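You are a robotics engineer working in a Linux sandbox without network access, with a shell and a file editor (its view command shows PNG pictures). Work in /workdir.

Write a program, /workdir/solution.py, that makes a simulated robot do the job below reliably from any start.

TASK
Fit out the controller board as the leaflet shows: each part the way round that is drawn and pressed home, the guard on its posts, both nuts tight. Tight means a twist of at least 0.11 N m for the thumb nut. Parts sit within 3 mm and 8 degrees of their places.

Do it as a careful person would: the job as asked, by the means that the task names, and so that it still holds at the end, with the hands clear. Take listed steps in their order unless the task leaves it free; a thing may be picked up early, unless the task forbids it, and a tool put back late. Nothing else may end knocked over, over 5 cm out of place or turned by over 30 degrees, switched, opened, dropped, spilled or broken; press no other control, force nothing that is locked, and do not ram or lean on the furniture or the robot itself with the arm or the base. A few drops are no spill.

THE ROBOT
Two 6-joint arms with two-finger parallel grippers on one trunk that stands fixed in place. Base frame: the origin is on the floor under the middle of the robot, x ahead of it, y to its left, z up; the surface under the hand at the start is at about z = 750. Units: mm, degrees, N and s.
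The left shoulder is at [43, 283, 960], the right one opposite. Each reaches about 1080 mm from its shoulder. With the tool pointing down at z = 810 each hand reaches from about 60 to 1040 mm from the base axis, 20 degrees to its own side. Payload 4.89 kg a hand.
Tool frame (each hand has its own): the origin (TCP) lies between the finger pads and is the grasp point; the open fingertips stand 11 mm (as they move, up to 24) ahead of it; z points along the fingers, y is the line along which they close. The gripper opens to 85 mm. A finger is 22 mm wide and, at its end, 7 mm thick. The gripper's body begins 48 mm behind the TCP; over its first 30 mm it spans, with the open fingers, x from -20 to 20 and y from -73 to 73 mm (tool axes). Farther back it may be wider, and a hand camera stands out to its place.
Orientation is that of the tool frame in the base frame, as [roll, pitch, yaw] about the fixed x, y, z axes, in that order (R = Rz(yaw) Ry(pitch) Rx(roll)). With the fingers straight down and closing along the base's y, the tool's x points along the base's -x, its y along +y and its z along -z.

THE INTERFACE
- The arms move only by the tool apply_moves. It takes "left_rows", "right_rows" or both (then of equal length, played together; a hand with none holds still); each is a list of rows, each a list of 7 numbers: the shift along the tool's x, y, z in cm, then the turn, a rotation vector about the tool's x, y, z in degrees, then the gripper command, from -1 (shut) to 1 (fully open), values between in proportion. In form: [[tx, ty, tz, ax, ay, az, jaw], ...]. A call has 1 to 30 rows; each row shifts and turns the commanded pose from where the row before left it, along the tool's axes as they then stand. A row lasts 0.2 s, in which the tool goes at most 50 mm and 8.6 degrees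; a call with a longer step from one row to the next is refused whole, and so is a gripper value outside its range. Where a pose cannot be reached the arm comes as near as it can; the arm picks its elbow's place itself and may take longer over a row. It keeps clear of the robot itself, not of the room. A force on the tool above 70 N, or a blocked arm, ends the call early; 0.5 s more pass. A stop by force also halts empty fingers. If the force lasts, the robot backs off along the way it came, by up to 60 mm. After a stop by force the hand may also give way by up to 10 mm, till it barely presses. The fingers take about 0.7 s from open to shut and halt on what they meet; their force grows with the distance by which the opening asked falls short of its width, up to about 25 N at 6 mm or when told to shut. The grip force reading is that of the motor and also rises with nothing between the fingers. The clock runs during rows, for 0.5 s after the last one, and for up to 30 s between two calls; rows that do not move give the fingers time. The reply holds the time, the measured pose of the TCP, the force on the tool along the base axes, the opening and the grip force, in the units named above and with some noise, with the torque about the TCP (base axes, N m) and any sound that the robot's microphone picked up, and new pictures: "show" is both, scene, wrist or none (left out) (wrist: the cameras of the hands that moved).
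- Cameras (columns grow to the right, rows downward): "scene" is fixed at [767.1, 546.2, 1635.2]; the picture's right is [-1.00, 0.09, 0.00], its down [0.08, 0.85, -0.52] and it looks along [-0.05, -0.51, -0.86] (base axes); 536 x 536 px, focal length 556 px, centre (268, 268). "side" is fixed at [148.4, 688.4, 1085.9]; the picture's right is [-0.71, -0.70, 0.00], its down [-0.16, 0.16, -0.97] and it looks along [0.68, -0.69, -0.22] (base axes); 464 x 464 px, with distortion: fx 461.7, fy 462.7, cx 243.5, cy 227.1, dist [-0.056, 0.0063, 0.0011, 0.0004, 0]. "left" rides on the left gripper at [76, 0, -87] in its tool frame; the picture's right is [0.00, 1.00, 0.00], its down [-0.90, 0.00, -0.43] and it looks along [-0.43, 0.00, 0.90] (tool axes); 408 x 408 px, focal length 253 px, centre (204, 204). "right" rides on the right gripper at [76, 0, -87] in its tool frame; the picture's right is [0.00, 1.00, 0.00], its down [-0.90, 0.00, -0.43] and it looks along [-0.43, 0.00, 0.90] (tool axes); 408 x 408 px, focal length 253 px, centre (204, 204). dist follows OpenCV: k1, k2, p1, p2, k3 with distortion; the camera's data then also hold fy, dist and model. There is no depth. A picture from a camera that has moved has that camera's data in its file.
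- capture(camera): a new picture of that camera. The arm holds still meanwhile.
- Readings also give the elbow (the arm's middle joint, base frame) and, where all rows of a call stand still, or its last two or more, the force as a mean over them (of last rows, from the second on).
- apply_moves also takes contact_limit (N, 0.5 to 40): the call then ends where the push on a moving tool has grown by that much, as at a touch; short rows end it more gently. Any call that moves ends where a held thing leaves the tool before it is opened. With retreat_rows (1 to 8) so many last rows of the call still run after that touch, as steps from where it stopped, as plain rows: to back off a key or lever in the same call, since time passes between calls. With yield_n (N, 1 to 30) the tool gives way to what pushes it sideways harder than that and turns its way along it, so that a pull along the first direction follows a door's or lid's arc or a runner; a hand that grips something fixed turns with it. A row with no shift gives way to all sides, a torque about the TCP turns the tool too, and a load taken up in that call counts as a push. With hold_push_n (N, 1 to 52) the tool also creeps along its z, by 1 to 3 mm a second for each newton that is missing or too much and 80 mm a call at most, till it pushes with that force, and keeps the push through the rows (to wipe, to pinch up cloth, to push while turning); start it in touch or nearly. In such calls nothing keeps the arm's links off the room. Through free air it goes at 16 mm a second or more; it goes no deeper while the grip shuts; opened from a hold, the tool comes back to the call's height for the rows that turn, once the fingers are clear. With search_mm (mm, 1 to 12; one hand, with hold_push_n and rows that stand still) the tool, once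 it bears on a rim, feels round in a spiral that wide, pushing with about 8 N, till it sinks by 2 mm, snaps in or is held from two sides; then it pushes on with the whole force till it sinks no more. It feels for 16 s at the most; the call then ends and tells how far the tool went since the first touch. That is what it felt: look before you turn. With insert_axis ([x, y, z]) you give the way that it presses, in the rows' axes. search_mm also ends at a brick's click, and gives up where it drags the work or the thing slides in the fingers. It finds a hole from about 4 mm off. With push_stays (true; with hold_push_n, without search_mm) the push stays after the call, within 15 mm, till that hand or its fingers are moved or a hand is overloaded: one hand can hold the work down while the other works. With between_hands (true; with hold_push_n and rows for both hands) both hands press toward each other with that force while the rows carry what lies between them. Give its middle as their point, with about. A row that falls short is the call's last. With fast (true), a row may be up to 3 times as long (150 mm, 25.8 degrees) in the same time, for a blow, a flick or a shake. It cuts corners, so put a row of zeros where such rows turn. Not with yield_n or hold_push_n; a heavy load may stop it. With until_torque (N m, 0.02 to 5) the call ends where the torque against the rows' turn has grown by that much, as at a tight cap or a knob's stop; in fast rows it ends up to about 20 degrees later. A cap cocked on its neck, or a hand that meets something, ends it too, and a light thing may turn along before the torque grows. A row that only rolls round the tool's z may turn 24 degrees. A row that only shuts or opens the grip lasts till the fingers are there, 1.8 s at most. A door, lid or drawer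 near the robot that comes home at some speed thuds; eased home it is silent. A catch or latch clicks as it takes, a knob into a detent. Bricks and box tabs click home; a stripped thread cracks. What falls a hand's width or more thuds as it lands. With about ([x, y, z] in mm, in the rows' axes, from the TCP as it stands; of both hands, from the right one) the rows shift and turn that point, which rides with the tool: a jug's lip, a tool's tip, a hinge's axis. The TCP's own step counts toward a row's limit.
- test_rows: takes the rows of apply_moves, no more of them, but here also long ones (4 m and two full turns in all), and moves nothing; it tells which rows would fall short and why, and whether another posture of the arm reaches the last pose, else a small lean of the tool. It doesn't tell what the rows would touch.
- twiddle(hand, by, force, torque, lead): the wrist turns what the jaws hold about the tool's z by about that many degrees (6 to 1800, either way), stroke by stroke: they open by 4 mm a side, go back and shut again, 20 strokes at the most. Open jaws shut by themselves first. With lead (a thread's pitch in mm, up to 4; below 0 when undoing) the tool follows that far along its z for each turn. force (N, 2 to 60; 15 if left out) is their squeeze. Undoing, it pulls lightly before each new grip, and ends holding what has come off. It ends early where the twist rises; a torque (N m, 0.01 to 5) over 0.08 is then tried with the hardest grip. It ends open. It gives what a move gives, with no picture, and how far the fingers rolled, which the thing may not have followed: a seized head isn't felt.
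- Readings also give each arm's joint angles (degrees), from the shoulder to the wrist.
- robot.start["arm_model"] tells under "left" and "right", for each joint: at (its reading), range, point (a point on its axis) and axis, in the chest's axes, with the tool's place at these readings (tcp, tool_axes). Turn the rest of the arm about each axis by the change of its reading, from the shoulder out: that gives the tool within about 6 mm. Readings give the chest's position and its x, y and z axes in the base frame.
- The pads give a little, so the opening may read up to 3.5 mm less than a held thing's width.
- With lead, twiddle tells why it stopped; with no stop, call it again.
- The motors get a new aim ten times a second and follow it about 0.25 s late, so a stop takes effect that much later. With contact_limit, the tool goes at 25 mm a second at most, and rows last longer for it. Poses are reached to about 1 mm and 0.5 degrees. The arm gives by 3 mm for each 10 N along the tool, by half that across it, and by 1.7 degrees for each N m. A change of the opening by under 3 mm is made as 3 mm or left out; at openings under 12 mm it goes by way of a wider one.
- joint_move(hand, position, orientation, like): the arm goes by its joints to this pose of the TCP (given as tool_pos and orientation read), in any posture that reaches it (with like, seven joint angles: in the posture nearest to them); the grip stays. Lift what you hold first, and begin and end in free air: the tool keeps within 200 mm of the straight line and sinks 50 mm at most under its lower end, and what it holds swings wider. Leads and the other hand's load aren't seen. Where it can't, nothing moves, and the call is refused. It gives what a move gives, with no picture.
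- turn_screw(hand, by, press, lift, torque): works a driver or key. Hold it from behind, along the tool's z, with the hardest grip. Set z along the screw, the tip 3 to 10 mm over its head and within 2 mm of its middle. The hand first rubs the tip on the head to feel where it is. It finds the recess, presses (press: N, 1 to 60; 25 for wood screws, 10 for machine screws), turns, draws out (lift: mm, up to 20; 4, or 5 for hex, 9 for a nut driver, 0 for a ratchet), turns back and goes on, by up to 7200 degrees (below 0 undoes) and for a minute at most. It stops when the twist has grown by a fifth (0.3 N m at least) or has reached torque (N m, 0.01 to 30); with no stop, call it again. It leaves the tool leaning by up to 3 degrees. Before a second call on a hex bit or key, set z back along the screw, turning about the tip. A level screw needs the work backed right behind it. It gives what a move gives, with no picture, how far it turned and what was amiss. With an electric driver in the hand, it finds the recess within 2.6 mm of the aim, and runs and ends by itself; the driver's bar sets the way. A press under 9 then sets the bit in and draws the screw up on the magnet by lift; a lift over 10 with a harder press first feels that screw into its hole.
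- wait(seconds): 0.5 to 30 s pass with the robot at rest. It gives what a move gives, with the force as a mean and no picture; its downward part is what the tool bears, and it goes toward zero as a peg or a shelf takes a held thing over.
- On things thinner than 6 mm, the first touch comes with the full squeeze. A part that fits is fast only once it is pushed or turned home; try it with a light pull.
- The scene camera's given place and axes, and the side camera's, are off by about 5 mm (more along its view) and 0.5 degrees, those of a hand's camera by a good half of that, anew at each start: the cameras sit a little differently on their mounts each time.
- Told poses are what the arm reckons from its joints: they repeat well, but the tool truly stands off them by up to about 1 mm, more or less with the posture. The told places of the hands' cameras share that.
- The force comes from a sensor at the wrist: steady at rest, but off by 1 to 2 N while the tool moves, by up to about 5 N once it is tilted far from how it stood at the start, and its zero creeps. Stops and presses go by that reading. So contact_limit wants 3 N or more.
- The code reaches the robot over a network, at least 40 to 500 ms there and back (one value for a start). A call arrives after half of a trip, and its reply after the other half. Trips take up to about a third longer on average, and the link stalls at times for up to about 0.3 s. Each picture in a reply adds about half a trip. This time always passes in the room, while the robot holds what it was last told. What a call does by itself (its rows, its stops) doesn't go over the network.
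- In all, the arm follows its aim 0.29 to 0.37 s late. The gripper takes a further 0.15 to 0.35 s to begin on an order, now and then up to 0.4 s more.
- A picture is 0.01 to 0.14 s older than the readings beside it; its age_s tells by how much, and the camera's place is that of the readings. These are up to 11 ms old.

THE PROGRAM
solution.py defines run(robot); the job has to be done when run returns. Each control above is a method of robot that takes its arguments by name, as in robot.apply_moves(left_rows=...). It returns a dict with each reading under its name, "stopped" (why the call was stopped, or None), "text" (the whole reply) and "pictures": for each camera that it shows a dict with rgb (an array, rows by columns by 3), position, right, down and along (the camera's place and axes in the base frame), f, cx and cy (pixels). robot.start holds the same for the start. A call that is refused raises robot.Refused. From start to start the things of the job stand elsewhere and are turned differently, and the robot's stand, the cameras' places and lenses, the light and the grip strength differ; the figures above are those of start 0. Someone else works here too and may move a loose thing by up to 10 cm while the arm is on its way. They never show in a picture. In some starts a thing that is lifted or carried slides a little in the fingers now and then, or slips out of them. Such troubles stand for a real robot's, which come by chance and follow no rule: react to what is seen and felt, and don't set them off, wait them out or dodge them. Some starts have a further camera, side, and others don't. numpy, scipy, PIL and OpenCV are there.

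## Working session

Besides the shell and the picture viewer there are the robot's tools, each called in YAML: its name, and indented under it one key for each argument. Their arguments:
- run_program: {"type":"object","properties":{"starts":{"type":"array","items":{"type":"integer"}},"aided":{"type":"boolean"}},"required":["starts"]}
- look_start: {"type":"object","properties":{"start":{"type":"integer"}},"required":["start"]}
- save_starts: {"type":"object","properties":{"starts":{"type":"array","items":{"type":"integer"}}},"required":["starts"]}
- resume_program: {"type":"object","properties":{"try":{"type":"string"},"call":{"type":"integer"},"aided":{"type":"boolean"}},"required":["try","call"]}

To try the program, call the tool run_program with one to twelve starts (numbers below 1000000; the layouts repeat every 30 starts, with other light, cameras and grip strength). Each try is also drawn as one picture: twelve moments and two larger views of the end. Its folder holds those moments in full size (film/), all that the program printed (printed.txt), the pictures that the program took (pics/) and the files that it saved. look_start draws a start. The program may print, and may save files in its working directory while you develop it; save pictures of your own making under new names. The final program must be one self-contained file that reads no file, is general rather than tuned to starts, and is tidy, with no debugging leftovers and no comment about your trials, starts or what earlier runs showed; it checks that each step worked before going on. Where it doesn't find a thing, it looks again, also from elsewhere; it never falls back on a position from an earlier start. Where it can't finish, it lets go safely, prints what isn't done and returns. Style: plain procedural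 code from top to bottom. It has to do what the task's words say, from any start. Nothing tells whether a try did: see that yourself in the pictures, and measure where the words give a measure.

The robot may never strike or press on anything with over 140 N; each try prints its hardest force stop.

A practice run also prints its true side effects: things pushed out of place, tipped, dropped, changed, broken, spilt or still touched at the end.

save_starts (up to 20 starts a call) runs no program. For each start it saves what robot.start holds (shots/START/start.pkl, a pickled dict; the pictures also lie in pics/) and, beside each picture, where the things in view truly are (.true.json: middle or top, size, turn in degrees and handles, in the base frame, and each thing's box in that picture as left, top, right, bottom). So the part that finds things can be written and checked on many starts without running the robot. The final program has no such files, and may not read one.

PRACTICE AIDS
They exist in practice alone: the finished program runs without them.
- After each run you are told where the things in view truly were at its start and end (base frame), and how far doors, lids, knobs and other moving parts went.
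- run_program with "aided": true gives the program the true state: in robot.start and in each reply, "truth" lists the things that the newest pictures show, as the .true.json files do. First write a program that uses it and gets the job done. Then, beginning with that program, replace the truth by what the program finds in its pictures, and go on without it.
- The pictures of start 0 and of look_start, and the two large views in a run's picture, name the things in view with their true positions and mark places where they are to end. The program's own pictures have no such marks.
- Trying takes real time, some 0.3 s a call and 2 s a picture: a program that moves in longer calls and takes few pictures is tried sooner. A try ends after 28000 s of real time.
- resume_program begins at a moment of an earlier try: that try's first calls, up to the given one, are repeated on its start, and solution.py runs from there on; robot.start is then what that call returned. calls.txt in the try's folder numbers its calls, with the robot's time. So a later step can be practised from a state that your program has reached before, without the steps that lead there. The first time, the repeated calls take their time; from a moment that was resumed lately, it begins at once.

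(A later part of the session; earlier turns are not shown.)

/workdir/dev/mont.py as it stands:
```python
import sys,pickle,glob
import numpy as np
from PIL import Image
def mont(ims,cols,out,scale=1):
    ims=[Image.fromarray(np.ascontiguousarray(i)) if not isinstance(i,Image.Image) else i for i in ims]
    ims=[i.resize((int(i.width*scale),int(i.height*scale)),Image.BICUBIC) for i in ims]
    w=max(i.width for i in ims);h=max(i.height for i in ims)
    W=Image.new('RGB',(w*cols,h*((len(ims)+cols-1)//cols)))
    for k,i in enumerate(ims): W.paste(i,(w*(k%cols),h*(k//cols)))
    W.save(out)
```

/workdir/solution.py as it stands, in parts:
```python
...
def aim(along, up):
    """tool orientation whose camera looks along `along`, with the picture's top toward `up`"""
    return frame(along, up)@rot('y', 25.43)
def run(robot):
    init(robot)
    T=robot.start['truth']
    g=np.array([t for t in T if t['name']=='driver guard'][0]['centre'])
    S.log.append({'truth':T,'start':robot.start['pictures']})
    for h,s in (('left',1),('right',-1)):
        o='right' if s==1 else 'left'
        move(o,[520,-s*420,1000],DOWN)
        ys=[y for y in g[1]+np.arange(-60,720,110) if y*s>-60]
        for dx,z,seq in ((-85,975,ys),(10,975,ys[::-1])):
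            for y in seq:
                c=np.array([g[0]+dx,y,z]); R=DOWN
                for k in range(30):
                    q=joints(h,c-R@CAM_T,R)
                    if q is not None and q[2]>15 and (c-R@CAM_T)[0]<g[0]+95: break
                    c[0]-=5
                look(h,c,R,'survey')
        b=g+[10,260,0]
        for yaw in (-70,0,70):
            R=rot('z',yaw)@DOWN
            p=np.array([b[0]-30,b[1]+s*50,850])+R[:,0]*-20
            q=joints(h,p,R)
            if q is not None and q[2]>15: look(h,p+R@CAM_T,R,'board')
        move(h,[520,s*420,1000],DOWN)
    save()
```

View /workdir/pics/a.png

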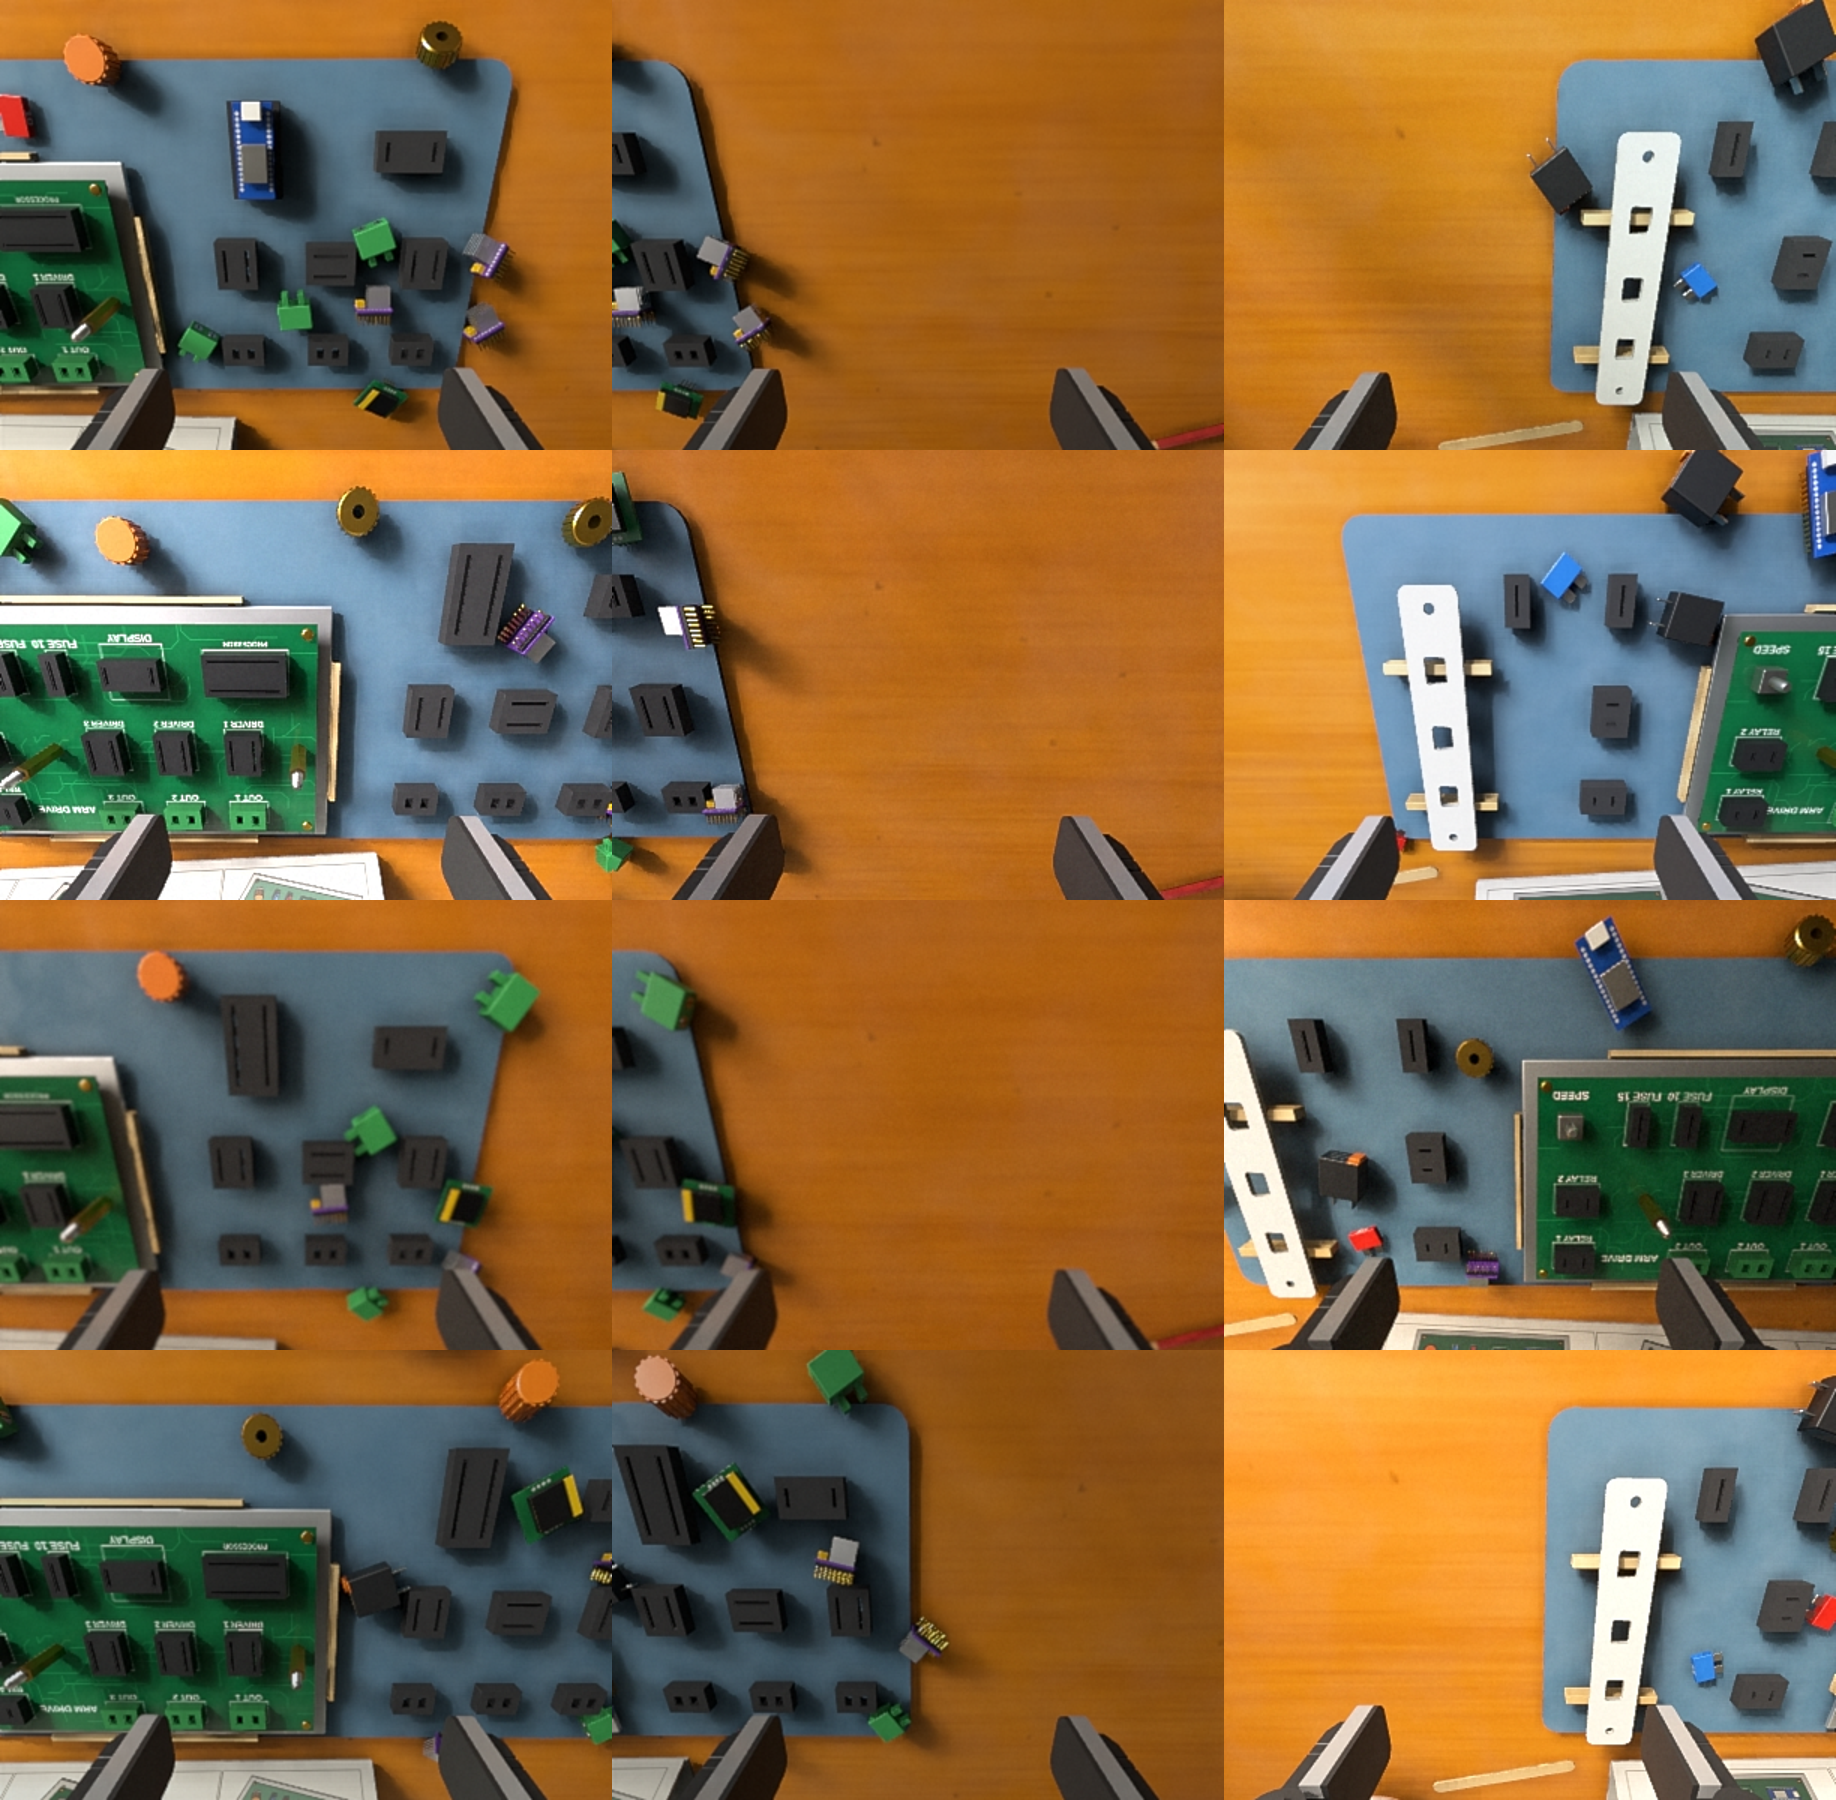

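```bash
cd /workdir; cat > dev/ortho.py <<'E'
import sys;sys.path.insert(0,'dev')
from mont import *
import cv2
def proj(p,X):
    d=X-p['position'];z=d@p['along']
    return (d@p['right']/z*p['f']+p['cx']-.5), (d@p['down']/z*p['f']+p['cy']-.5),z
def ortho(L,g,z,xr=(-150,130),yr=(-110,720),res=.5):
    xs=np.arange(xr[1],xr[0],-res)+g[0];ys=np.arange(yr[1],yr[0],-res)+g[1]
    X=np.stack([*np.meshgrid(xs,ys,indexing='ij'),np.full((len(xs),len(ys)),z)],-1)
    best=np.full(X.shape[:2],1e9);out=np.zeros(X.shape,np.uint8)
    for p in L:
        u,v,d=proj(p,X)
        ok=(u>0)&(u<407)&(v>0)&((v<235)|((v<330)&(abs(u-204)<80)))
        c=np.linalg.norm(X-p['position'],axis=-1)+1e9*~ok
        im=cv2.remap(p['rgb'],u.astype('f4'),v.astype('f4'),cv2.INTER_CUBIC)
        m=c<best;out[m]=im[m];best[m]=c[m]
    return out
if __name__=='__main__':
    ims=[]
    for s in (5,9,19):
        L=pickle.load(open(f'runs/006_start{s}/log.pkl','rb'))
        g=np.array([t for t in L[0]['truth'] if t['name']=='driver guard'][0]['centre'])
        o=ortho([p for p in L[1:] if p['tag']=='survey'],g,765)
        for y in range(-100,720,50):
            cv2.line(o,(int((720-y)*2),0),(int((720-y)*2),559),(255,255,0),1);cv2.putText(o,str(y),(int((720-y)*2),12),0,.4,(255,255,255))
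        for x in range(-100,130,50):
            cv2.line(o,(0,int((130-x)*2)),(1660,int((130-x)*2)),(255,255,0),1);cv2.putText(o,str(x),(0,int((130-x)*2)),0,.4,(255,255,255))
        ims.append(o)
    mont(ims,1,'pics/a.png')
E
python3 dev/ortho.py
```

```text
(no output)
```

View /workdir/pics/a.png

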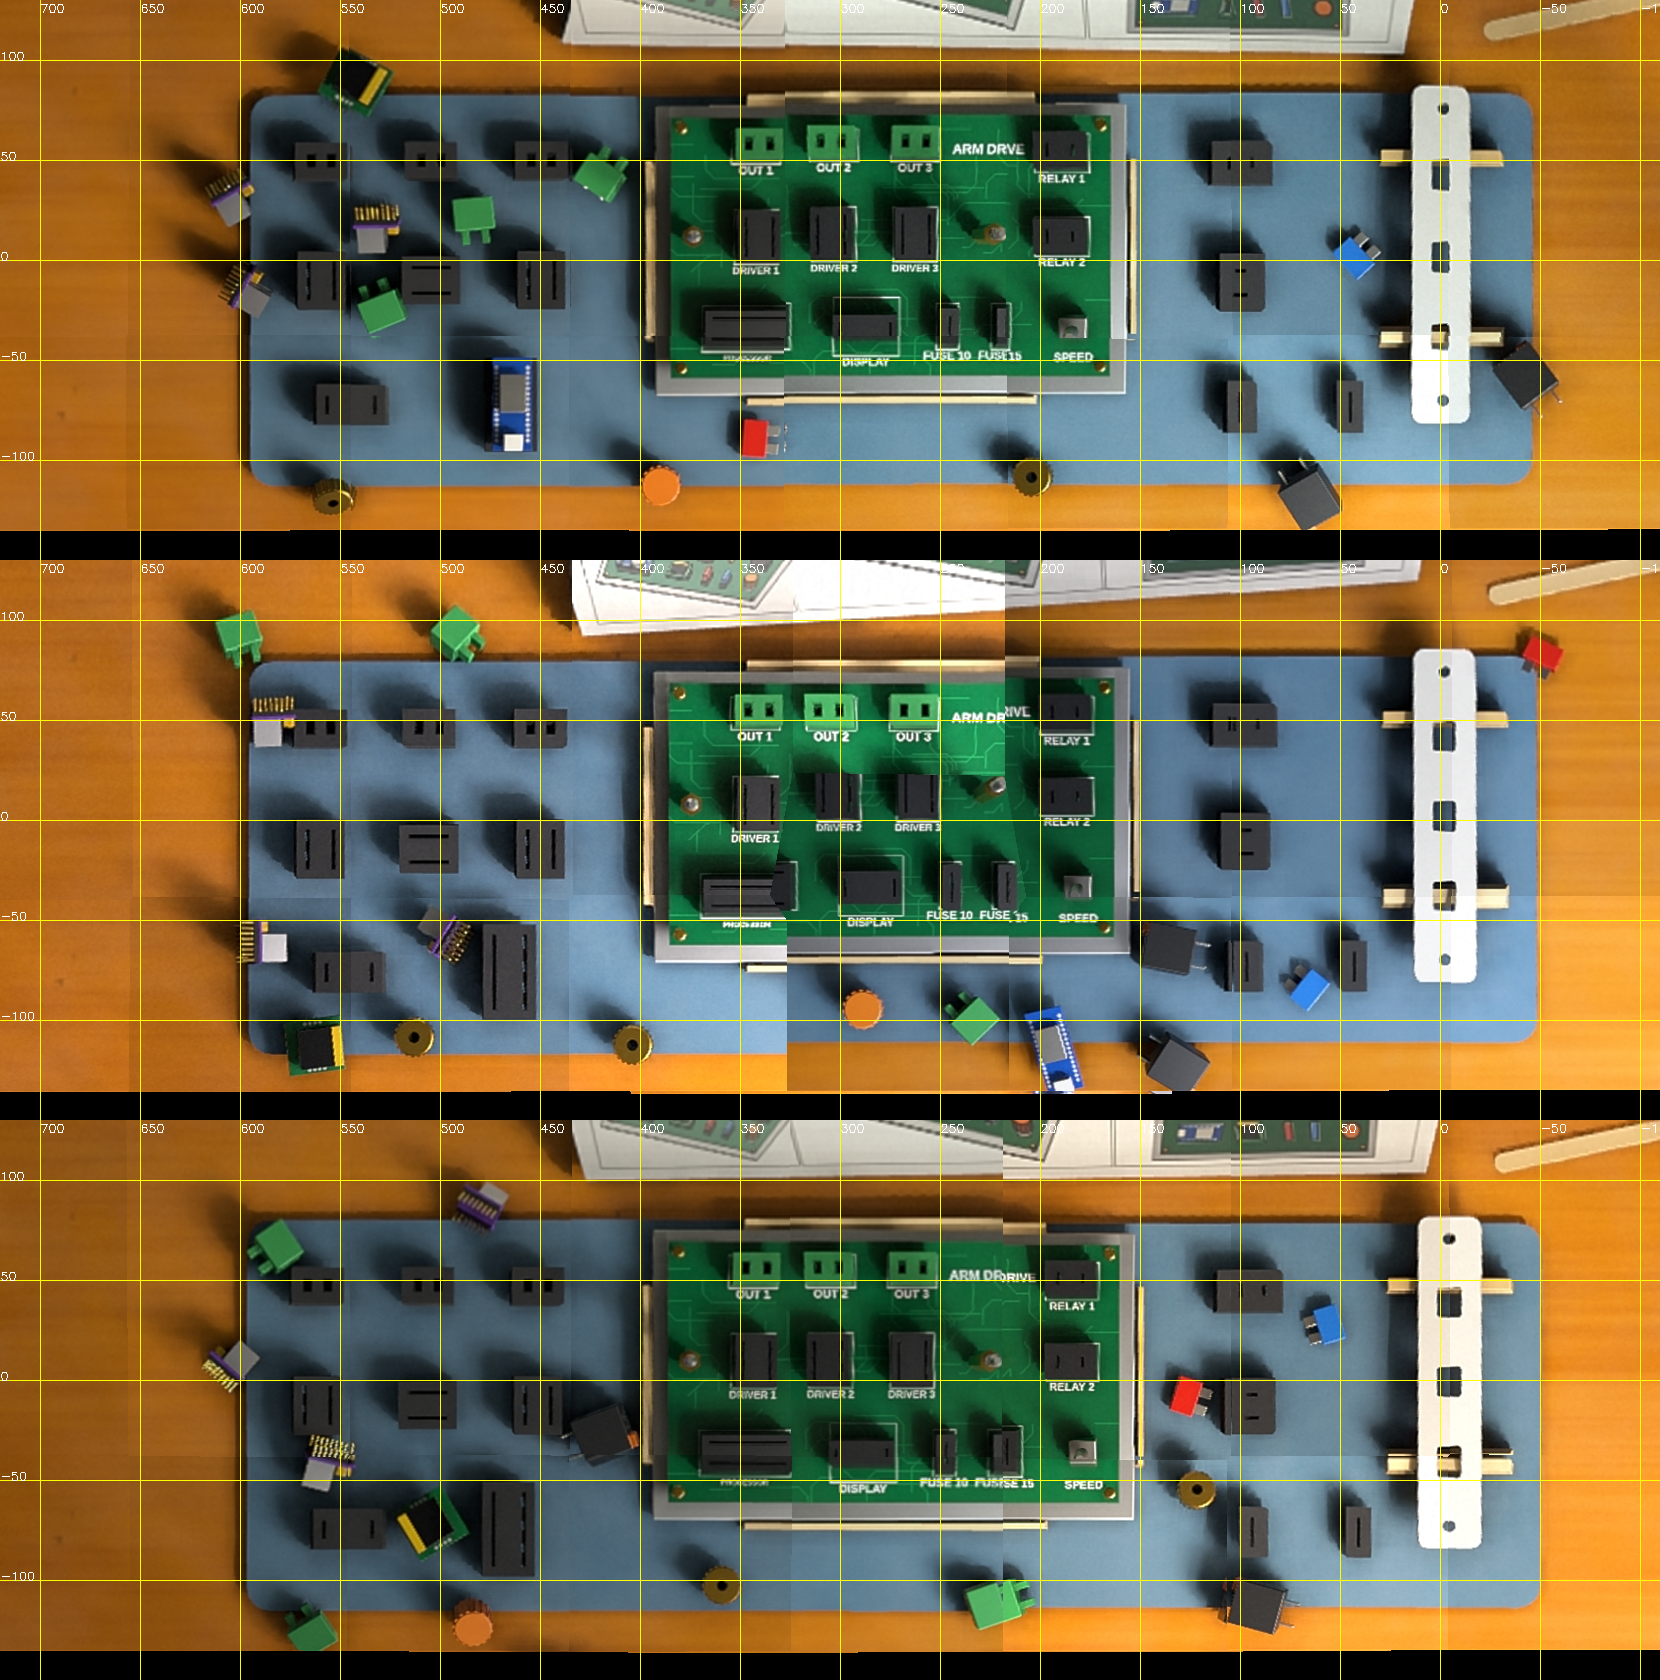

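```bash
cd /workdir; cat > /tmp/t.py <<'E'
import sys;sys.path.insert(0,'dev')
from ortho import *
L=pickle.load(open('runs/005_start0/log.pkl','rb'))
P=np.array([520,-60,920.]);ims=[]
for k in (0,1,3,5):
    p=L[k];s=3
    xs=np.arange(-80,110,1/s);zs=np.arange(-170,35,1/s)
    X=np.stack([P[0]-xs[None,:]+0*zs[:,None],np.full((len(zs),len(xs)),P[1]+(0 if k==0 else 8)),P[2]-zs[:,None]+0*xs[None,:]],-1)
    u,v,d=proj(p,X)
    im=cv2.remap((255*(p['rgb']/255.)**.6).astype('u1'),u.astype('f4'),v.astype('f4'),cv2.INTER_CUBIC)
    for x in range(-80,110,20):
        cv2.line(im,((x+80)*s,0),((x+80)*s,999),(255,255,0),1);cv2.putText(im,str(x),((x+80)*s,12),0,.4,(255,0,0))
    for z in range(-160,35,20):
        cv2.line(im,(0,(z+170)*s),(999,(z+170)*s),(255,255,0),1);cv2.putText(im,str(z),(0,(z+170)*s),0,.4,(255,0,0))
    ims.append(im)
mont(ims,2,'pics/a.png')
E
python3 /tmp/t.py
```

```text
(no output)
```

View /workdir/pics/a.png

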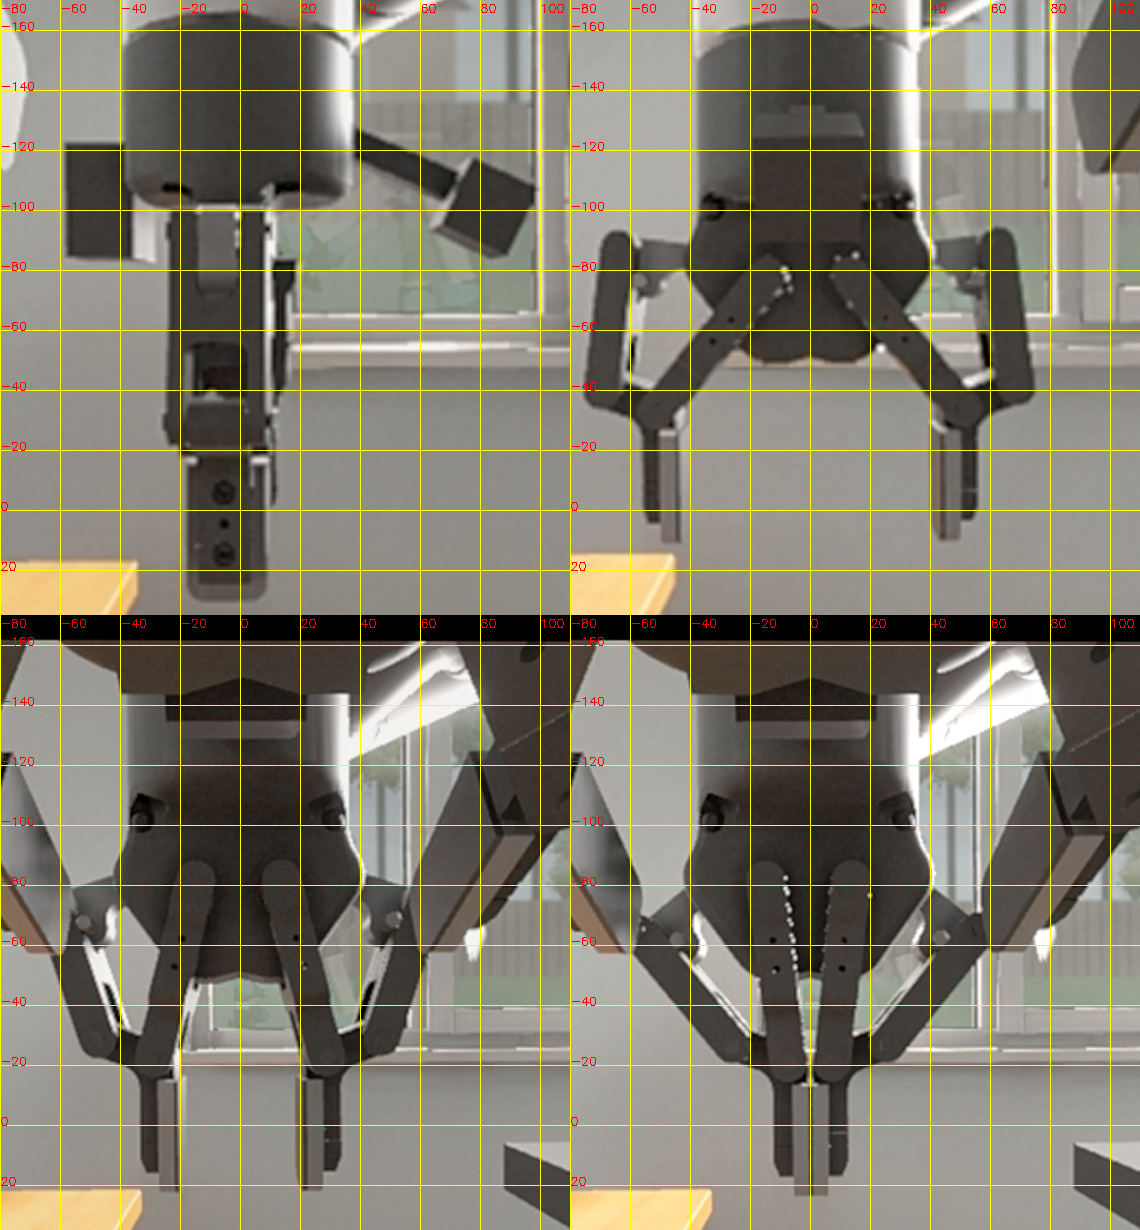

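```bash
cd /workdir; cat > dev/geo.py <<'E'
import time, pickle
from types import SimpleNamespace
import cv2
import numpy as np
from scipy.spatial.transform import Rotation

HANDS = ("left", "right")
SIDE = {"left": 1, "right": -1}
OTHER = {"left": "right", "right": "left"}
EX, EY, EZ = np.eye(3)
DOWN = np.diag([-1.0, 1.0, -1.0])
S = SimpleNamespace()

def unit(v):
    v = np.asarray(v, float)
    return v / np.linalg.norm(v)

def spin(vector):
    return cv2.Rodrigues(np.asarray(vector, float))[0]

def turn(axis, degrees):
    return spin(unit(axis) * np.radians(degrees))

def rotvec(R):
    return Rotation.from_matrix(R).as_rotvec()

def angle(a, b):
    return np.degrees(np.arccos(np.clip(unit(a) @ unit(b), -1, 1)))

def axes(z, x):
    z = unit(z)
    x = unit(x - z * (np.asarray(x) @ z))
    return np.column_stack([x, np.cross(z, x), z])

def pose(p=(0, 0, 0), R=np.eye(3)):
    T = np.eye(4)
    T[:3, :3], T[:3, 3] = R, p
    return T

def inv(T):
    return pose(-T[:3, :3].T @ T[:3, 3], T[:3, :3].T)

def carry(T, points):
    return np.asarray(points) @ T[:3, :3].T + T[:3, 3]

def shifted(T, d):
    return pose(T[:3, 3] + d, T[:3, :3])

def joints(hand, T):
    mirror = np.array([1.0, SIDE[hand], 1.0])
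    z, x = T[:3, 2] * mirror, T[:3, 0] * mirror
    wrist = T[:3, 3] * mirror - 242 * z - (60, 420, 960)
    radius = np.hypot(wrist[0], wrist[1])
    if radius < 250:
        return None
    yaw = np.arctan2(wrist[1], wrist[0]) + np.arcsin(134 / radius)
    out = np.array([np.cos(yaw), np.sin(yaw), 0])
    across = np.array([-out[1], out[0], 0])
    link = np.array([-z[2] * across[1], z[2] * across[0], z[0] * across[1] - z[1] * across[0]])
    sine = np.linalg.norm(link)
    if sine < 1e-3:
        return None
    link /= sine
    fore = wrist - 100 * link
    u, v = fore @ out, fore[2]
    bend = (u * u + v * v - 425**2 - 392**2) / (2 * 425 * 392)
    if abs(bend) >= 1:
        return None
    elbow = np.arccos(bend)
    shoulder = np.arctan2(u, v) - np.arctan2(392 * np.sin(elbow), 425 + 392 * bend)
    pitch = (np.degrees(shoulder + elbow - np.arctan2(-link[2], link @ out)) + 76) % 360 - 76
    roll = np.arctan2(np.cross(link, x) @ z, -link @ x)
    q = np.degrees([-yaw, shoulder, elbow, 0, np.arctan2(sine, -z @ across), roll])
    q[3] = pitch
    return q

def reachable(hand, T, elbow=14):
    q = joints(hand, T)
    return q is not None and q[2] > elbow and q[1] < 105 and -55 < q[3] < 255 and 18 < q[4] < 162 and abs(q[5]) < 171

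def tip(width):
    return np.sqrt(57.15**2 - (width / 2 - 5.5) ** 2) - 33.0

def blocks(spans, T=np.eye(4)):
    """Boxes given as (x0, x1, y0, y1, z0, z1) in the frame T, as rows of middle, half size and axes."""
    s = np.array(spans, float).reshape(-1, 3, 2)
    return np.hstack([carry(T, s.mean(2)), np.abs(s[:, :, 1] - s[:, :, 0]) / 2, np.tile(T[:3, :3].ravel(), (len(s), 1))])

def hand_spans(width, narrow=None):
    t, w = tip(width), width / 2
    n = w if narrow is None else narrow / 2
    lead = max(t, tip(2 * n))
    spans = []
    for s in (1, -1):
        spans += [(-11, 11, s * n, s * (w + 7), t - 37, lead), (-8, 8, s * (n + 6), s * (w + 13), t - 42, lead - 6),
                  (-19, 19, s * n, s * (w + 32), t - 58, lead - 37)]
    reach = min(w + 55, 76)
    return spans + [(-20, 20, -reach, reach, -100, max(t - 58, -48)), (-42, 42, -44, 44, -290, -100),
                    (38, 100, -24, 24, -128, -83), (-59, -35, -24, 24, -123, -83)]

def gaps(A, B, far=25.0):
    """Lower bounds of the distances between all boxes of A and all of B (below 0: they overlap)."""
    d = B[None, :, :3] - A[:, None, :3]
    RA, RB = A[:, 6:].reshape(-1, 3, 3), B[:, 6:].reshape(-1, 3, 3)
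    ea, eb = np.einsum("nij,nj->ni", np.abs(RA), A[:, 3:6]), np.einsum("nij,nj->ni", np.abs(RB), B[:, 3:6])
    out = (np.abs(d) - ea[:, None] - eb[None]).max(2)
    i, j = np.nonzero(out < far)
    if len(i):
        a, b = RA[i].transpose(0, 2, 1), RB[j].transpose(0, 2, 1)
        mixed = np.cross(a[:, :, None], b[:, None]).reshape(-1, 9, 3)
        size = np.linalg.norm(mixed, axis=2, keepdims=True)
        tests = np.concatenate([a, b, np.where(size > 1e-3, mixed / np.maximum(size, 1e-3), a[:, :1])], 1)
        reach = (np.abs(tests @ RA[i]) * A[i, None, 3:6]).sum(2) + (np.abs(tests @ RB[j]) * B[j, None, 3:6]).sum(2)
        out[i, j] = np.maximum(out[i, j], (np.abs(tests @ d[i, j][:, :, None])[:, :, 0] - reach).max(1))
    return out

def line(hand, A, B, step=45.0, swing=8.0):
    """Poses from A (left out) to B: straight, with the wrist rolling the way that its range allows."""
    qa, qb = joints(hand, A), joints(hand, B)
    tilt = angle(A[:3, 2], B[:3, 2])
    pivot = np.cross(A[:3, 2], B[:3, 2])
    pivot = unit(pivot) if tilt > 1e-3 else EZ
    twist = np.degrees(rotvec((turn(pivot, tilt) @ A[:3, :3]).T @ B[:3, :3])[2])
    if qa is not None and qb is not None:
        wanted = -SIDE[hand] * (qb[5] - qa[5])
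        twist += 360 * round((wanted - twist) / 360)
    count = max(1, int(np.ceil(max(np.linalg.norm(B[:3, 3] - A[:3, 3]) / step, np.hypot(tilt, twist) / swing))))
    return [pose(A[:3, 3] + (B[:3, 3] - A[:3, 3]) * f, turn(pivot, tilt * f) @ A[:3, :3] @ turn(EZ, twist * f))
            for f in np.arange(1, count + 1) / count]

def read_pose(reply, hand):
    return pose(reply[hand + "_tool_pos"], Rotation.from_euler("xyz", reply[hand + "_orientation"], degrees=True).as_matrix())
E
cat > dev/collect.py <<'E'
def init(robot):
    S.robot=robot; S.last=robot.start; S.log=[]
    S.aim={h:read_pose(robot.start,h) for h in HANDS}; S.width={h:85. for h in HANDS}
def play(h, path, width=None, still=0, **kw):
    if width is not None: S.width[h]=width
    rows=[];T=S.aim[h]
    for U in list(path)+[path[-1] if len(path) else T]*still:
        D=inv(T)@U; rows.append([float(x) for x in (*D[:3,3]/10,*np.degrees(rotvec(D[:3,:3])),S.width[h]/42.5-1)]);T=U
    for i in range(0,len(rows),30):
        k=dict(kw)
        if i+30<len(rows): k.pop('show',None)
        S.last=S.robot.apply_moves(**{h+'_rows':rows[i:i+30]},**k)
        if S.last['stopped']:
            print('stopped',S.last['stopped']);S.aim[h]=read_pose(S.last,h);return S.last
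    S.aim[h]=T
    if np.linalg.norm(read_pose(S.last,h)[:3,3]-T[:3,3])>3: print('off',read_pose(S.last,h)[:3,3]-T[:3,3]);S.aim[h]=read_pose(S.last,h)
    return S.last
def log(h,tag):
    p=dict(S.last['pictures'][h]);p.update(tag=tag,hand=h,tool=read_pose(S.last,h),width=S.last[h+'_width'],truth=S.last.get('truth'));S.log.append(p)
def route(h,B,obs,m=8):
    A=S.aim[h]
    for z in (0,820,860,900,950):
        a=shifted(A,EZ*max(0,z-A[2,3]));b=shifted(B,EZ*max(0,z-B[2,3]))
        fine=line(h,A,a,10)+line(h,a,b,15)+line(h,b,B,10)
        if all(reachable(h,T,8) and gaps(blocks(hand_spans(S.width[h]),T),obs).min()>m for T in fine):
            return line(h,A,a)+line(h,a,b)+line(h,b,B)
def world(robot):
    T=robot.start['truth']
    g=np.array([t for t in T if t['name']=='driver guard'][0]['centre'])
    K=pose([g[0]+5,g[1]+275,754])
    obs=np.vstack([blocks([(-200,600,-600,900,-50,0),(-100,80,-330,330,0,16),(-78,78,-122,122,0,26),(0,14,92,106,0,58),(0,14,-58,-44,0,58),(100,300,-600,-300,0,60)],K),
        blocks([(0,200,-280,170,-10,330)],K@pose([85,0,0],turn(EY,19)))]+[blocks([(-18,18,-18,18,-10,18)],pose(t['centre'])) for t in T])
    S.log.append({'truth':T,'start':robot.start['pictures'],'K':K})
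    return T,K,obs
E
cat dev/geo.py dev/collect.py - > solution.py <<'E'
def close_view(h,c,az,elev,dist,obs):
    d=turn(EZ,az)@np.array([np.cos(np.radians(elev)),0,-np.sin(np.radians(elev))])
    for dd in np.arange(dist,130,8):
        R=axes(d,turn(EZ,az)@-EX)@turn(EY,-4)
        B=pose(c-d*dd-R@[76,0,-87],R)
        if reachable(h,B) and gaps(blocks(hand_spans(85),B),obs).min()>9:
            p=route(h,B,obs)
            if p: return p
def run(robot):
    init(robot)
    T,K,obs=world(robot)
    for h in HANDS:
        o=OTHER[h];s=SIDE[h]
        play(o,line(o,S.aim[o],pose([450,-s*450,1000],DOWN)))
        for yaw,dx,dy,tilt in ((0,-40,0,0),(0,30,60,0),(0,30,-60,0),(80,0,20,0),(-80,0,-20,0),(0,0,0,25),(140,0,40,0),(-140,0,-40,0)):
            B=pose(K[:3,3]+[dx,dy,85],turn(EZ,yaw)@turn(EY,-tilt)@DOWN)
            p=route(h,B,obs)
            if p: play(h,p,still=2,show='wrist');log(h,'board')
        for k,t in sorted(enumerate(T),key=lambda e:-e[1]['centre'][1]*s):
            c=np.array(t['centre'])
            if (c[1]-20)*s<0: continue
            for az,elev in ((-110,55),(-50,50),(0,72),(50,50),(110,55)):
                p=close_view(h,c,az,elev,55,obs)
                if p: play(h,p,still=2,show='wrist');log(h,k)
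        play(h,route(h,pose([450,s*450,1000],DOWN),obs))
    pickle.dump(S.log,open('log.pkl','wb'))
E
cat > /tmp/t.py <<'E'
exec(open('dev/geo.py').read())
np.set_printoptions(precision=1,suppress=True,linewidth=200)
print(joints('left',pose([934.8, -79.9, 899.1],turn(EY,-44)@DOWN)))
for h in HANDS:
    A=pose([700,0,900],turn(EZ,140)@DOWN);B=pose([700,0,900],turn(EZ,-130)@turn(EY,-20)@DOWN)
    L=line(h,A,B);print([round(joints(h,T)[5]) for T in L[::4]],abs(L[-1]-B).max())
E
python3 /tmp/t.py
```

```text
[ 26.4  70.1  34.2 145.2 108.   19.6]
[155, 123, 90, 57, 25, -8, -40, -73, -106] 5.551115123125783e-16
[-109, -77, -44, -12, 20, 52, 84, 117, 149] 5.551115123125783e-16
```

run_program:
  starts: [3,5,11,19,24,28]
  aided: true

```text
start 3: the program ran to its end; ended at 392 s after 111 calls; force stops 0; side effects: none; picture: runs/007_start3/film.png
truly, at the start (base frame, mm): driver guard middle [665.0, -325.0, 768.0], turned 0.0 degrees; processor module middle [682.0, 307.0, 757.0], turned 5.0 degrees; display module middle [542.0, 125.0, 758.0], turned 93.0 degrees; driver module middle [588.0, 99.0, 761.0], turned 122.0 degrees; driver module middle [605.0, 177.0, 761.0], turned 157.0 degrees; driver module middle [580.0, 261.0, 761.0], turned -44.0 degrees; terminal plug middle [672.0, 214.0, 760.0], turned 37.0 degrees; terminal plug middle [630.0, 211.0, 760.0], turned 27.0 degrees; terminal plug middle [533.0, 208.0, 756.0], turned 65.0 degrees; red fuse middle [560.0, -357.0, 757.0], turned 74.0 degrees; blue fuse middle [671.0, -283.0, 757.0], turned 1.0 degrees; relay middle [563.0, -125.0, 762.0], turned 111.0 degrees; relay middle [548.0, -38.0, 762.0], turned 116.0 degrees; speed knob middle [679.0, 119.0, 762.0], turned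 90.0 degrees; thumb nut middle [745.0, 185.0, 760.0], turned 69.0 degrees; thumb nut middle [544.0, 23.0, 758.0], turned 104.0 degrees
truly, at the end (base frame, mm): driver guard middle [665.0, -325.0, 768.0], turned 0.0 degrees; processor module middle [682.0, 307.0, 757.0], turned 5.0 degrees; display module middle [542.0, 125.0, 758.0], turned 93.0 degrees; driver module middle [588.0, 99.0, 761.0], turned 122.0 degrees; driver module middle [605.0, 177.0, 761.0], turned 157.0 degrees; driver module middle [580.0, 261.0, 761.0], turned -44.0 degrees; terminal plug middle [672.0, 214.0, 760.0], turned 37.0 degrees; terminal plug middle [630.0, 211.0, 760.0], turned 27.0 degrees; terminal plug middle [533.0, 208.0, 756.0], turned 65.0 degrees; red fuse middle [560.0, -357.0, 757.0], turned 74.0 degrees; blue fuse middle [671.0, -283.0, 757.0], turned 1.0 degrees; relay middle [563.0, -125.0, 762.0], turned 111.0 degrees; relay middle [548.0, -38.0, 762.0], turned 116.0 degrees; speed knob middle [679.0, 119.0, 762.0], turned 90.0 degrees; thumb nut middle [745.0, 185.0, 760.0], turned 69.0 degrees; thumb nut middle [544.0, 23.0, 758.0], turned 104.0 degrees
off [ 2.55947087 -1.24159737 -1.38287893]
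off [-3.25264436  0.28505066  1.09937101]

start 5: the program ran to its end; ended at 422 s after 112 calls; force stops 0; side effects: none; picture: runs/007_start5/film.png
truly, at the start (base frame, mm): driver guard middle [665.0, -225.0, 768.0], turned 0.0 degrees; processor module middle [592.0, 240.0, 766.0], turned 0.0 degrees; display module middle [754.0, 318.0, 759.0], turned 152.0 degrees; driver module middle [680.0, 307.0, 761.0], turned -179.0 degrees; driver module middle [650.0, 371.0, 761.0], turned 135.0 degrees; driver module middle [697.0, 378.0, 760.0], turned 148.0 degrees; terminal plug middle [684.0, 259.0, 760.0], turned 96.0 degrees; terminal plug middle [709.0, 194.0, 760.0], turned -124.0 degrees; terminal plug middle [642.0, 306.0, 760.0], turned -68.0 degrees; red fuse middle [575.0, 114.0, 757.0], turned -11.0 degrees; blue fuse middle [666.0, -184.0, 757.0], turned -5.0 degrees; relay middle [547.0, -159.0, 761.0], turned -60.0 degrees; relay middle [602.0, -270.0, 762.0], turned 127.0 degrees; speed knob middle [552.0, 165.0, 762.0], turned -176.0 degrees; thumb nut middle [546.0, 329.0, 759.0], turned 23.0 degrees; thumb nut middle [555.0, -21.0, 760.0], turned -56.0 degrees
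truly, at the end (base frame, mm): driver guard middle [665.0, -225.0, 768.0], turned 0.0 degrees; processor module middle [592.0, 240.0, 766.0], turned 0.0 degrees; display module middle [754.0, 318.0, 759.0], turned 152.0 degrees; driver module middle [680.0, 307.0, 761.0], turned -179.0 degrees; driver module middle [650.0, 371.0, 761.0], turned 135.0 degrees; driver module middle [697.0, 378.0, 760.0], turned 148.0 degrees; terminal plug middle [689.0, 229.0, 760.0], turned 94.0 degrees; terminal plug middle [709.0, 194.0, 760.0], turned -124.0 degrees; terminal plug middle [642.0, 306.0, 760.0], turned -68.0 degrees; red fuse middle [575.0, 114.0, 757.0], turned -21.0 degrees; blue fuse middle [666.0, -184.0, 757.0], turned -11.0 degrees; relay middle [547.0, -159.0, 761.0], turned -60.0 degrees; relay middle [602.0, -270.0, 762.0], turned 127.0 degrees; speed knob middle [552.0, 165.0, 762.0], turned -176.0 degrees; thumb nut middle [546.0, 329.0, 759.0], turned 23.0 degrees; thumb nut middle [555.0, -21.0, 760.0], turned -56.0 degrees
off [ 2.85947087 -0.64159737 -1.08287893]
off [-2.62799615  1.6         1.23607307]

start 11: the program ran to its end; ended at 438 s after 109 calls; force stops 0; side effects: none; picture: runs/007_start11/film.png
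truly, at the start (base frame, mm): driver guard middle [715.0, -225.0, 768.0], turned 0.0 degrees; processor module middle [813.0, 368.0, 759.0], turned 53.0 degrees; display module middle [590.0, 330.0, 759.0], turned -152.0 degrees; driver module middle [578.0, 209.0, 762.0], turned -111.0 degrees; driver module middle [745.0, 302.0, 761.0], turned 137.0 degrees; driver module middle [661.0, 295.0, 761.0], turned -139.0 degrees; terminal plug middle [642.0, 373.0, 759.0], turned -140.0 degrees; terminal plug middle [611.0, 2.0, 760.0], turned -25.0 degrees; terminal plug middle [764.0, 335.0, 769.0], turned -90.0 degrees; red fuse middle [592.0, 88.0, 755.0], turned -180.0 degrees; blue fuse middle [613.0, -75.0, 757.0], turned -8.0 degrees; relay middle [748.0, -96.0, 762.0], turned -97.0 degrees; relay middle [675.0, -285.0, 760.0], turned 127.0 degrees; speed knob middle [641.0, 211.0, 762.0], turned -53.0 degrees; thumb nut middle [807.0, 281.0, 756.0], turned -7.0 degrees; thumb nut middle [618.0, 137.0, 760.0], turned -65.0 degrees
truly, at the end (base frame, mm): driver guard middle [715.0, -225.0, 768.0], turned 0.0 degrees; processor module middle [813.0, 368.0, 759.0], turned 53.0 degrees; display module middle [590.0, 330.0, 759.0], turned -152.0 degrees; driver module middle [578.0, 209.0, 762.0], turned -111.0 degrees; driver module middle [745.0, 302.0, 761.0], turned 137.0 degrees; driver module middle [661.0, 295.0, 761.0], turned -139.0 degrees; terminal plug middle [642.0, 373.0, 759.0], turned -140.0 degrees; terminal plug middle [611.0, 2.0, 760.0], turned -25.0 degrees; terminal plug middle [764.0, 335.0, 769.0], turned -90.0 degrees; red fuse middle [592.0, 88.0, 755.0], turned -180.0 degrees; blue fuse middle [613.0, -75.0, 757.0], turned -8.0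 degrees; relay middle [748.0, -96.0, 762.0], turned -97.0 degrees; relay middle [675.0, -285.0, 760.0], turned 127.0 degrees; speed knob middle [641.0, 211.0, 762.0], turned -53.0 degrees; thumb nut middle [807.0, 281.0, 756.0], turned -7.0 degrees; thumb nut middle [618.0, 137.0, 760.0], turned -65.0 degrees
off [ 2.92886843 -0.42971301 -1.42966257]

start 19: the program ran to its end; ended at 389 s after 109 calls; force stops 0; side effects: none; picture: runs/007_start19/film.png
truly, at the start (base frame, mm): driver guard middle [715.0, -175.0, 768.0], turned 0.0 degrees; processor module middle [559.0, 257.0, 757.0], turned 88.0 degrees; display module middle [645.0, 329.0, 761.0], turned 31.0 degrees; driver module middle [806.0, 303.0, 760.0], turned -30.0 degrees; driver module middle [674.0, 380.0, 761.0], turned 166.0 degrees; driver module middle [725.0, 428.0, 759.0], turned 90.0 degrees; terminal plug middle [782.0, 407.0, 760.0], turned 35.0 degrees; terminal plug middle [605.0, 47.0, 760.0], turned -161.0 degrees; terminal plug middle [592.0, 389.0, 758.0], turned -56.0 degrees; red fuse middle [706.0, -49.0, 757.0], turned -10.0 degrees; blue fuse middle [744.0, -112.0, 757.0], turned 30.0 degrees; relay middle [689.0, 245.0, 762.0], turned 21.0 degrees; relay middle [601.0, -81.0, 762.0], turned 165.0 degrees; speed knob middle [595.0, 308.0, 761.0], turned 62.0 degrees; thumb nut middle [614.0, 183.0, 760.0], turned -144.0 degrees; thumb nut middle [662.0, -50.0, 760.0], turned -16.0 degrees
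truly, at the end (base frame, mm): driver guard middle [715.0, -175.0, 768.0], turned 0.0 degrees; processor module middle [559.0, 257.0, 757.0], turned 88.0 degrees; display module middle [645.0, 329.0, 761.0], turned 31.0 degrees; driver module middle [806.0, 303.0, 760.0], turned -30.0 degrees; driver module middle [674.0, 380.0, 761.0], turned 166.0 degrees; driver module middle [725.0, 428.0, 759.0], turned 90.0 degrees; terminal plug middle [782.0, 407.0, 760.0], turned 35.0 degrees; terminal plug middle [605.0, 47.0, 760.0], turned -161.0 degrees; terminal plug middle [592.0, 389.0, 758.0], turned -56.0 degrees; red fuse middle [706.0, -49.0, 757.0], turned -10.0 degrees; blue fuse middle [744.0, -112.0, 757.0], turned 30.0 degrees; relay middle [689.0, 245.0, 762.0], turned 21.0 degrees; relay middle [601.0, -81.0, 762.0], turned 165.0 degrees; speed knob middle [595.0, 308.0, 761.0], turned 62.0 degrees; thumb nut middle [614.0, 183.0, 760.0], turned -144.0 degrees; thumb nut middle [662.0, -50.0, 760.0], turned -16.0 degrees
off [ 3.49826599 -0.91782865 -1.07644622]
off [ 1.9 -1.9 -1.7]

start 24: the program ran to its end; ended at 416 s after 114 calls; force stops 0; side effects: none; picture: runs/007_start24/film.png
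truly, at the start (base frame, mm): driver guard middle [715.0, -175.0, 768.0], turned 0.0 degrees; processor module middle [642.0, 290.0, 766.0], turned 0.0 degrees; display module middle [625.0, 334.0, 761.0], turned 93.0 degrees; driver module middle [736.0, 277.0, 761.0], turned 60.0 degrees; driver module middle [732.0, 313.0, 761.0], turned 11.0 degrees; driver module middle [596.0, 385.0, 761.0], turned -140.0 degrees; terminal plug middle [646.0, 244.0, 760.0], turned 74.0 degrees; terminal plug middle [606.0, 223.0, 760.0], turned -137.0 degrees; terminal plug middle [793.0, 411.0, 760.0], turned 19.0 degrees; red fuse middle [628.0, -9.0, 757.0], turned 8.0 degrees; blue fuse middle [622.0, 80.0, 757.0], turned 17.0 degrees; relay middle [666.0, -231.0, 760.0], turned -138.0 degrees; relay middle [606.0, -72.0, 762.0], turned -89.0 degrees; speed knob middle [740.0, -111.0, 762.0], turned -170.0 degrees; thumb nut middle [771.0, 360.0, 760.0], turned -119.0 degrees; thumb nut middle [754.0, -48.0, 760.0], turned 165.0 degrees
truly, at the end (base frame, mm): driver guard middle [715.0, -175.0, 768.0], turned 0.0 degrees; processor module middle [642.0, 290.0, 766.0], turned 0.0 degrees; display module middle [625.0, 334.0, 761.0], turned 93.0 degrees; driver module middle [736.0, 277.0, 761.0], turned 60.0 degrees; driver module middle [732.0, 313.0, 761.0], turned 11.0 degrees; driver module middle [596.0, 385.0, 761.0], turned -140.0 degrees; terminal plug middle [646.0, 244.0, 760.0], turned 74.0 degrees; terminal plug middle [606.0, 223.0, 760.0], turned -137.0 degrees; terminal plug middle [793.0, 411.0, 760.0], turned 19.0 degrees; red fuse middle [628.0, -9.0, 757.0], turned 8.0 degrees; blue fuse middle [622.0, 80.0, 757.0], turned 17.0 degrees; relay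 middle [666.0, -231.0, 760.0], turned -138.0 degrees; relay middle [606.0, -72.0, 762.0], turned -89.0 degrees; speed knob middle [740.0, -111.0, 762.0], turned -170.0 degrees; thumb nut middle [771.0, 360.0, 760.0], turned -119.0 degrees; thumb nut middle [754.0, -48.0, 760.0], turned 165.0 degrees
off [ 3.45947087  0.15840263 -2.08287893]
off [ 1.9 -1.9 -2.2]

start 28: the program ran to its end; ended at 395 s after 103 calls; force stops 0; side effects: none; picture: runs/007_start28/film.png
truly, at the start (base frame, mm): driver guard middle [715.0, -225.0, 768.0], turned 0.0 degrees; processor module middle [623.0, 195.0, 761.0], turned -84.0 degrees; display module middle [666.0, 330.0, 761.0], turned -180.0 degrees; driver module middle [795.0, 258.0, 761.0], turned -144.0 degrees; driver module middle [771.0, 195.0, 761.0], turned -110.0 degrees; driver module middle [628.0, 275.0, 761.0], turned -113.0 degrees; terminal plug middle [747.0, 256.0, 760.0], turned 119.0 degrees; terminal plug middle [743.0, 303.0, 760.0], turned 26.0 degrees; terminal plug middle [788.0, 371.0, 760.0], turned -64.0 degrees; red fuse middle [605.0, -234.0, 757.0], turned 135.0 degrees; blue fuse middle [726.0, -91.0, 757.0], turned 8.0 degrees; relay middle [604.0, -279.0, 760.0], turned -117.0 degrees; relay middle [590.0, 10.0, 760.0], turned -93.0 degrees; speed knob middle [671.0, -102.0, 762.0], turned 18.0 degrees; thumb nut middle [608.0, 92.0, 760.0], turned 83.0 degrees; thumb nut middle [682.0, 267.0, 760.0], turned 12.0 degrees
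truly, at the end (base frame, mm): driver guard middle [715.0, -225.0, 768.0], turned 0.0 degrees; processor module middle [623.0, 195.0, 761.0], turned -84.0 degrees; display module middle [666.0, 330.0, 761.0], turned -180.0 degrees; driver module middle [795.0, 258.0, 761.0], turned -144.0 degrees; driver module middle [771.0, 195.0, 761.0], turned -110.0 degrees; driver module middle [628.0, 275.0, 761.0], turned -113.0 degrees; terminal plug middle [747.0, 256.0, 760.0], turned 119.0 degrees; terminal plug middle [743.0, 303.0, 760.0], turned 26.0 degrees; terminal plug middle [788.0, 371.0, 760.0], turned -64.0 degrees; red fuse middle [605.0, -234.0, 757.0], turned 135.0 degrees; blue fuse middle [726.0, -91.0, 757.0], turned 8.0 degrees; relay middle [604.0, -279.0, 760.0], turned -117.0 degrees; relay middle [590.0, 10.0, 760.0], turned -93.0 degrees; speed knob middle [671.0, -102.0, 762.0], turned 18.0 degrees; thumb nut middle [608.0, 92.0, 760.0], turned 83.0 degrees; thumb nut middle [682.0, 267.0, 760.0], turned 12.0 degrees
off [-1.9 -2.8  1.9]
off [-2.67113157 -1.57028699  1.37033743]
off [0.9 1.2 3.1]
```

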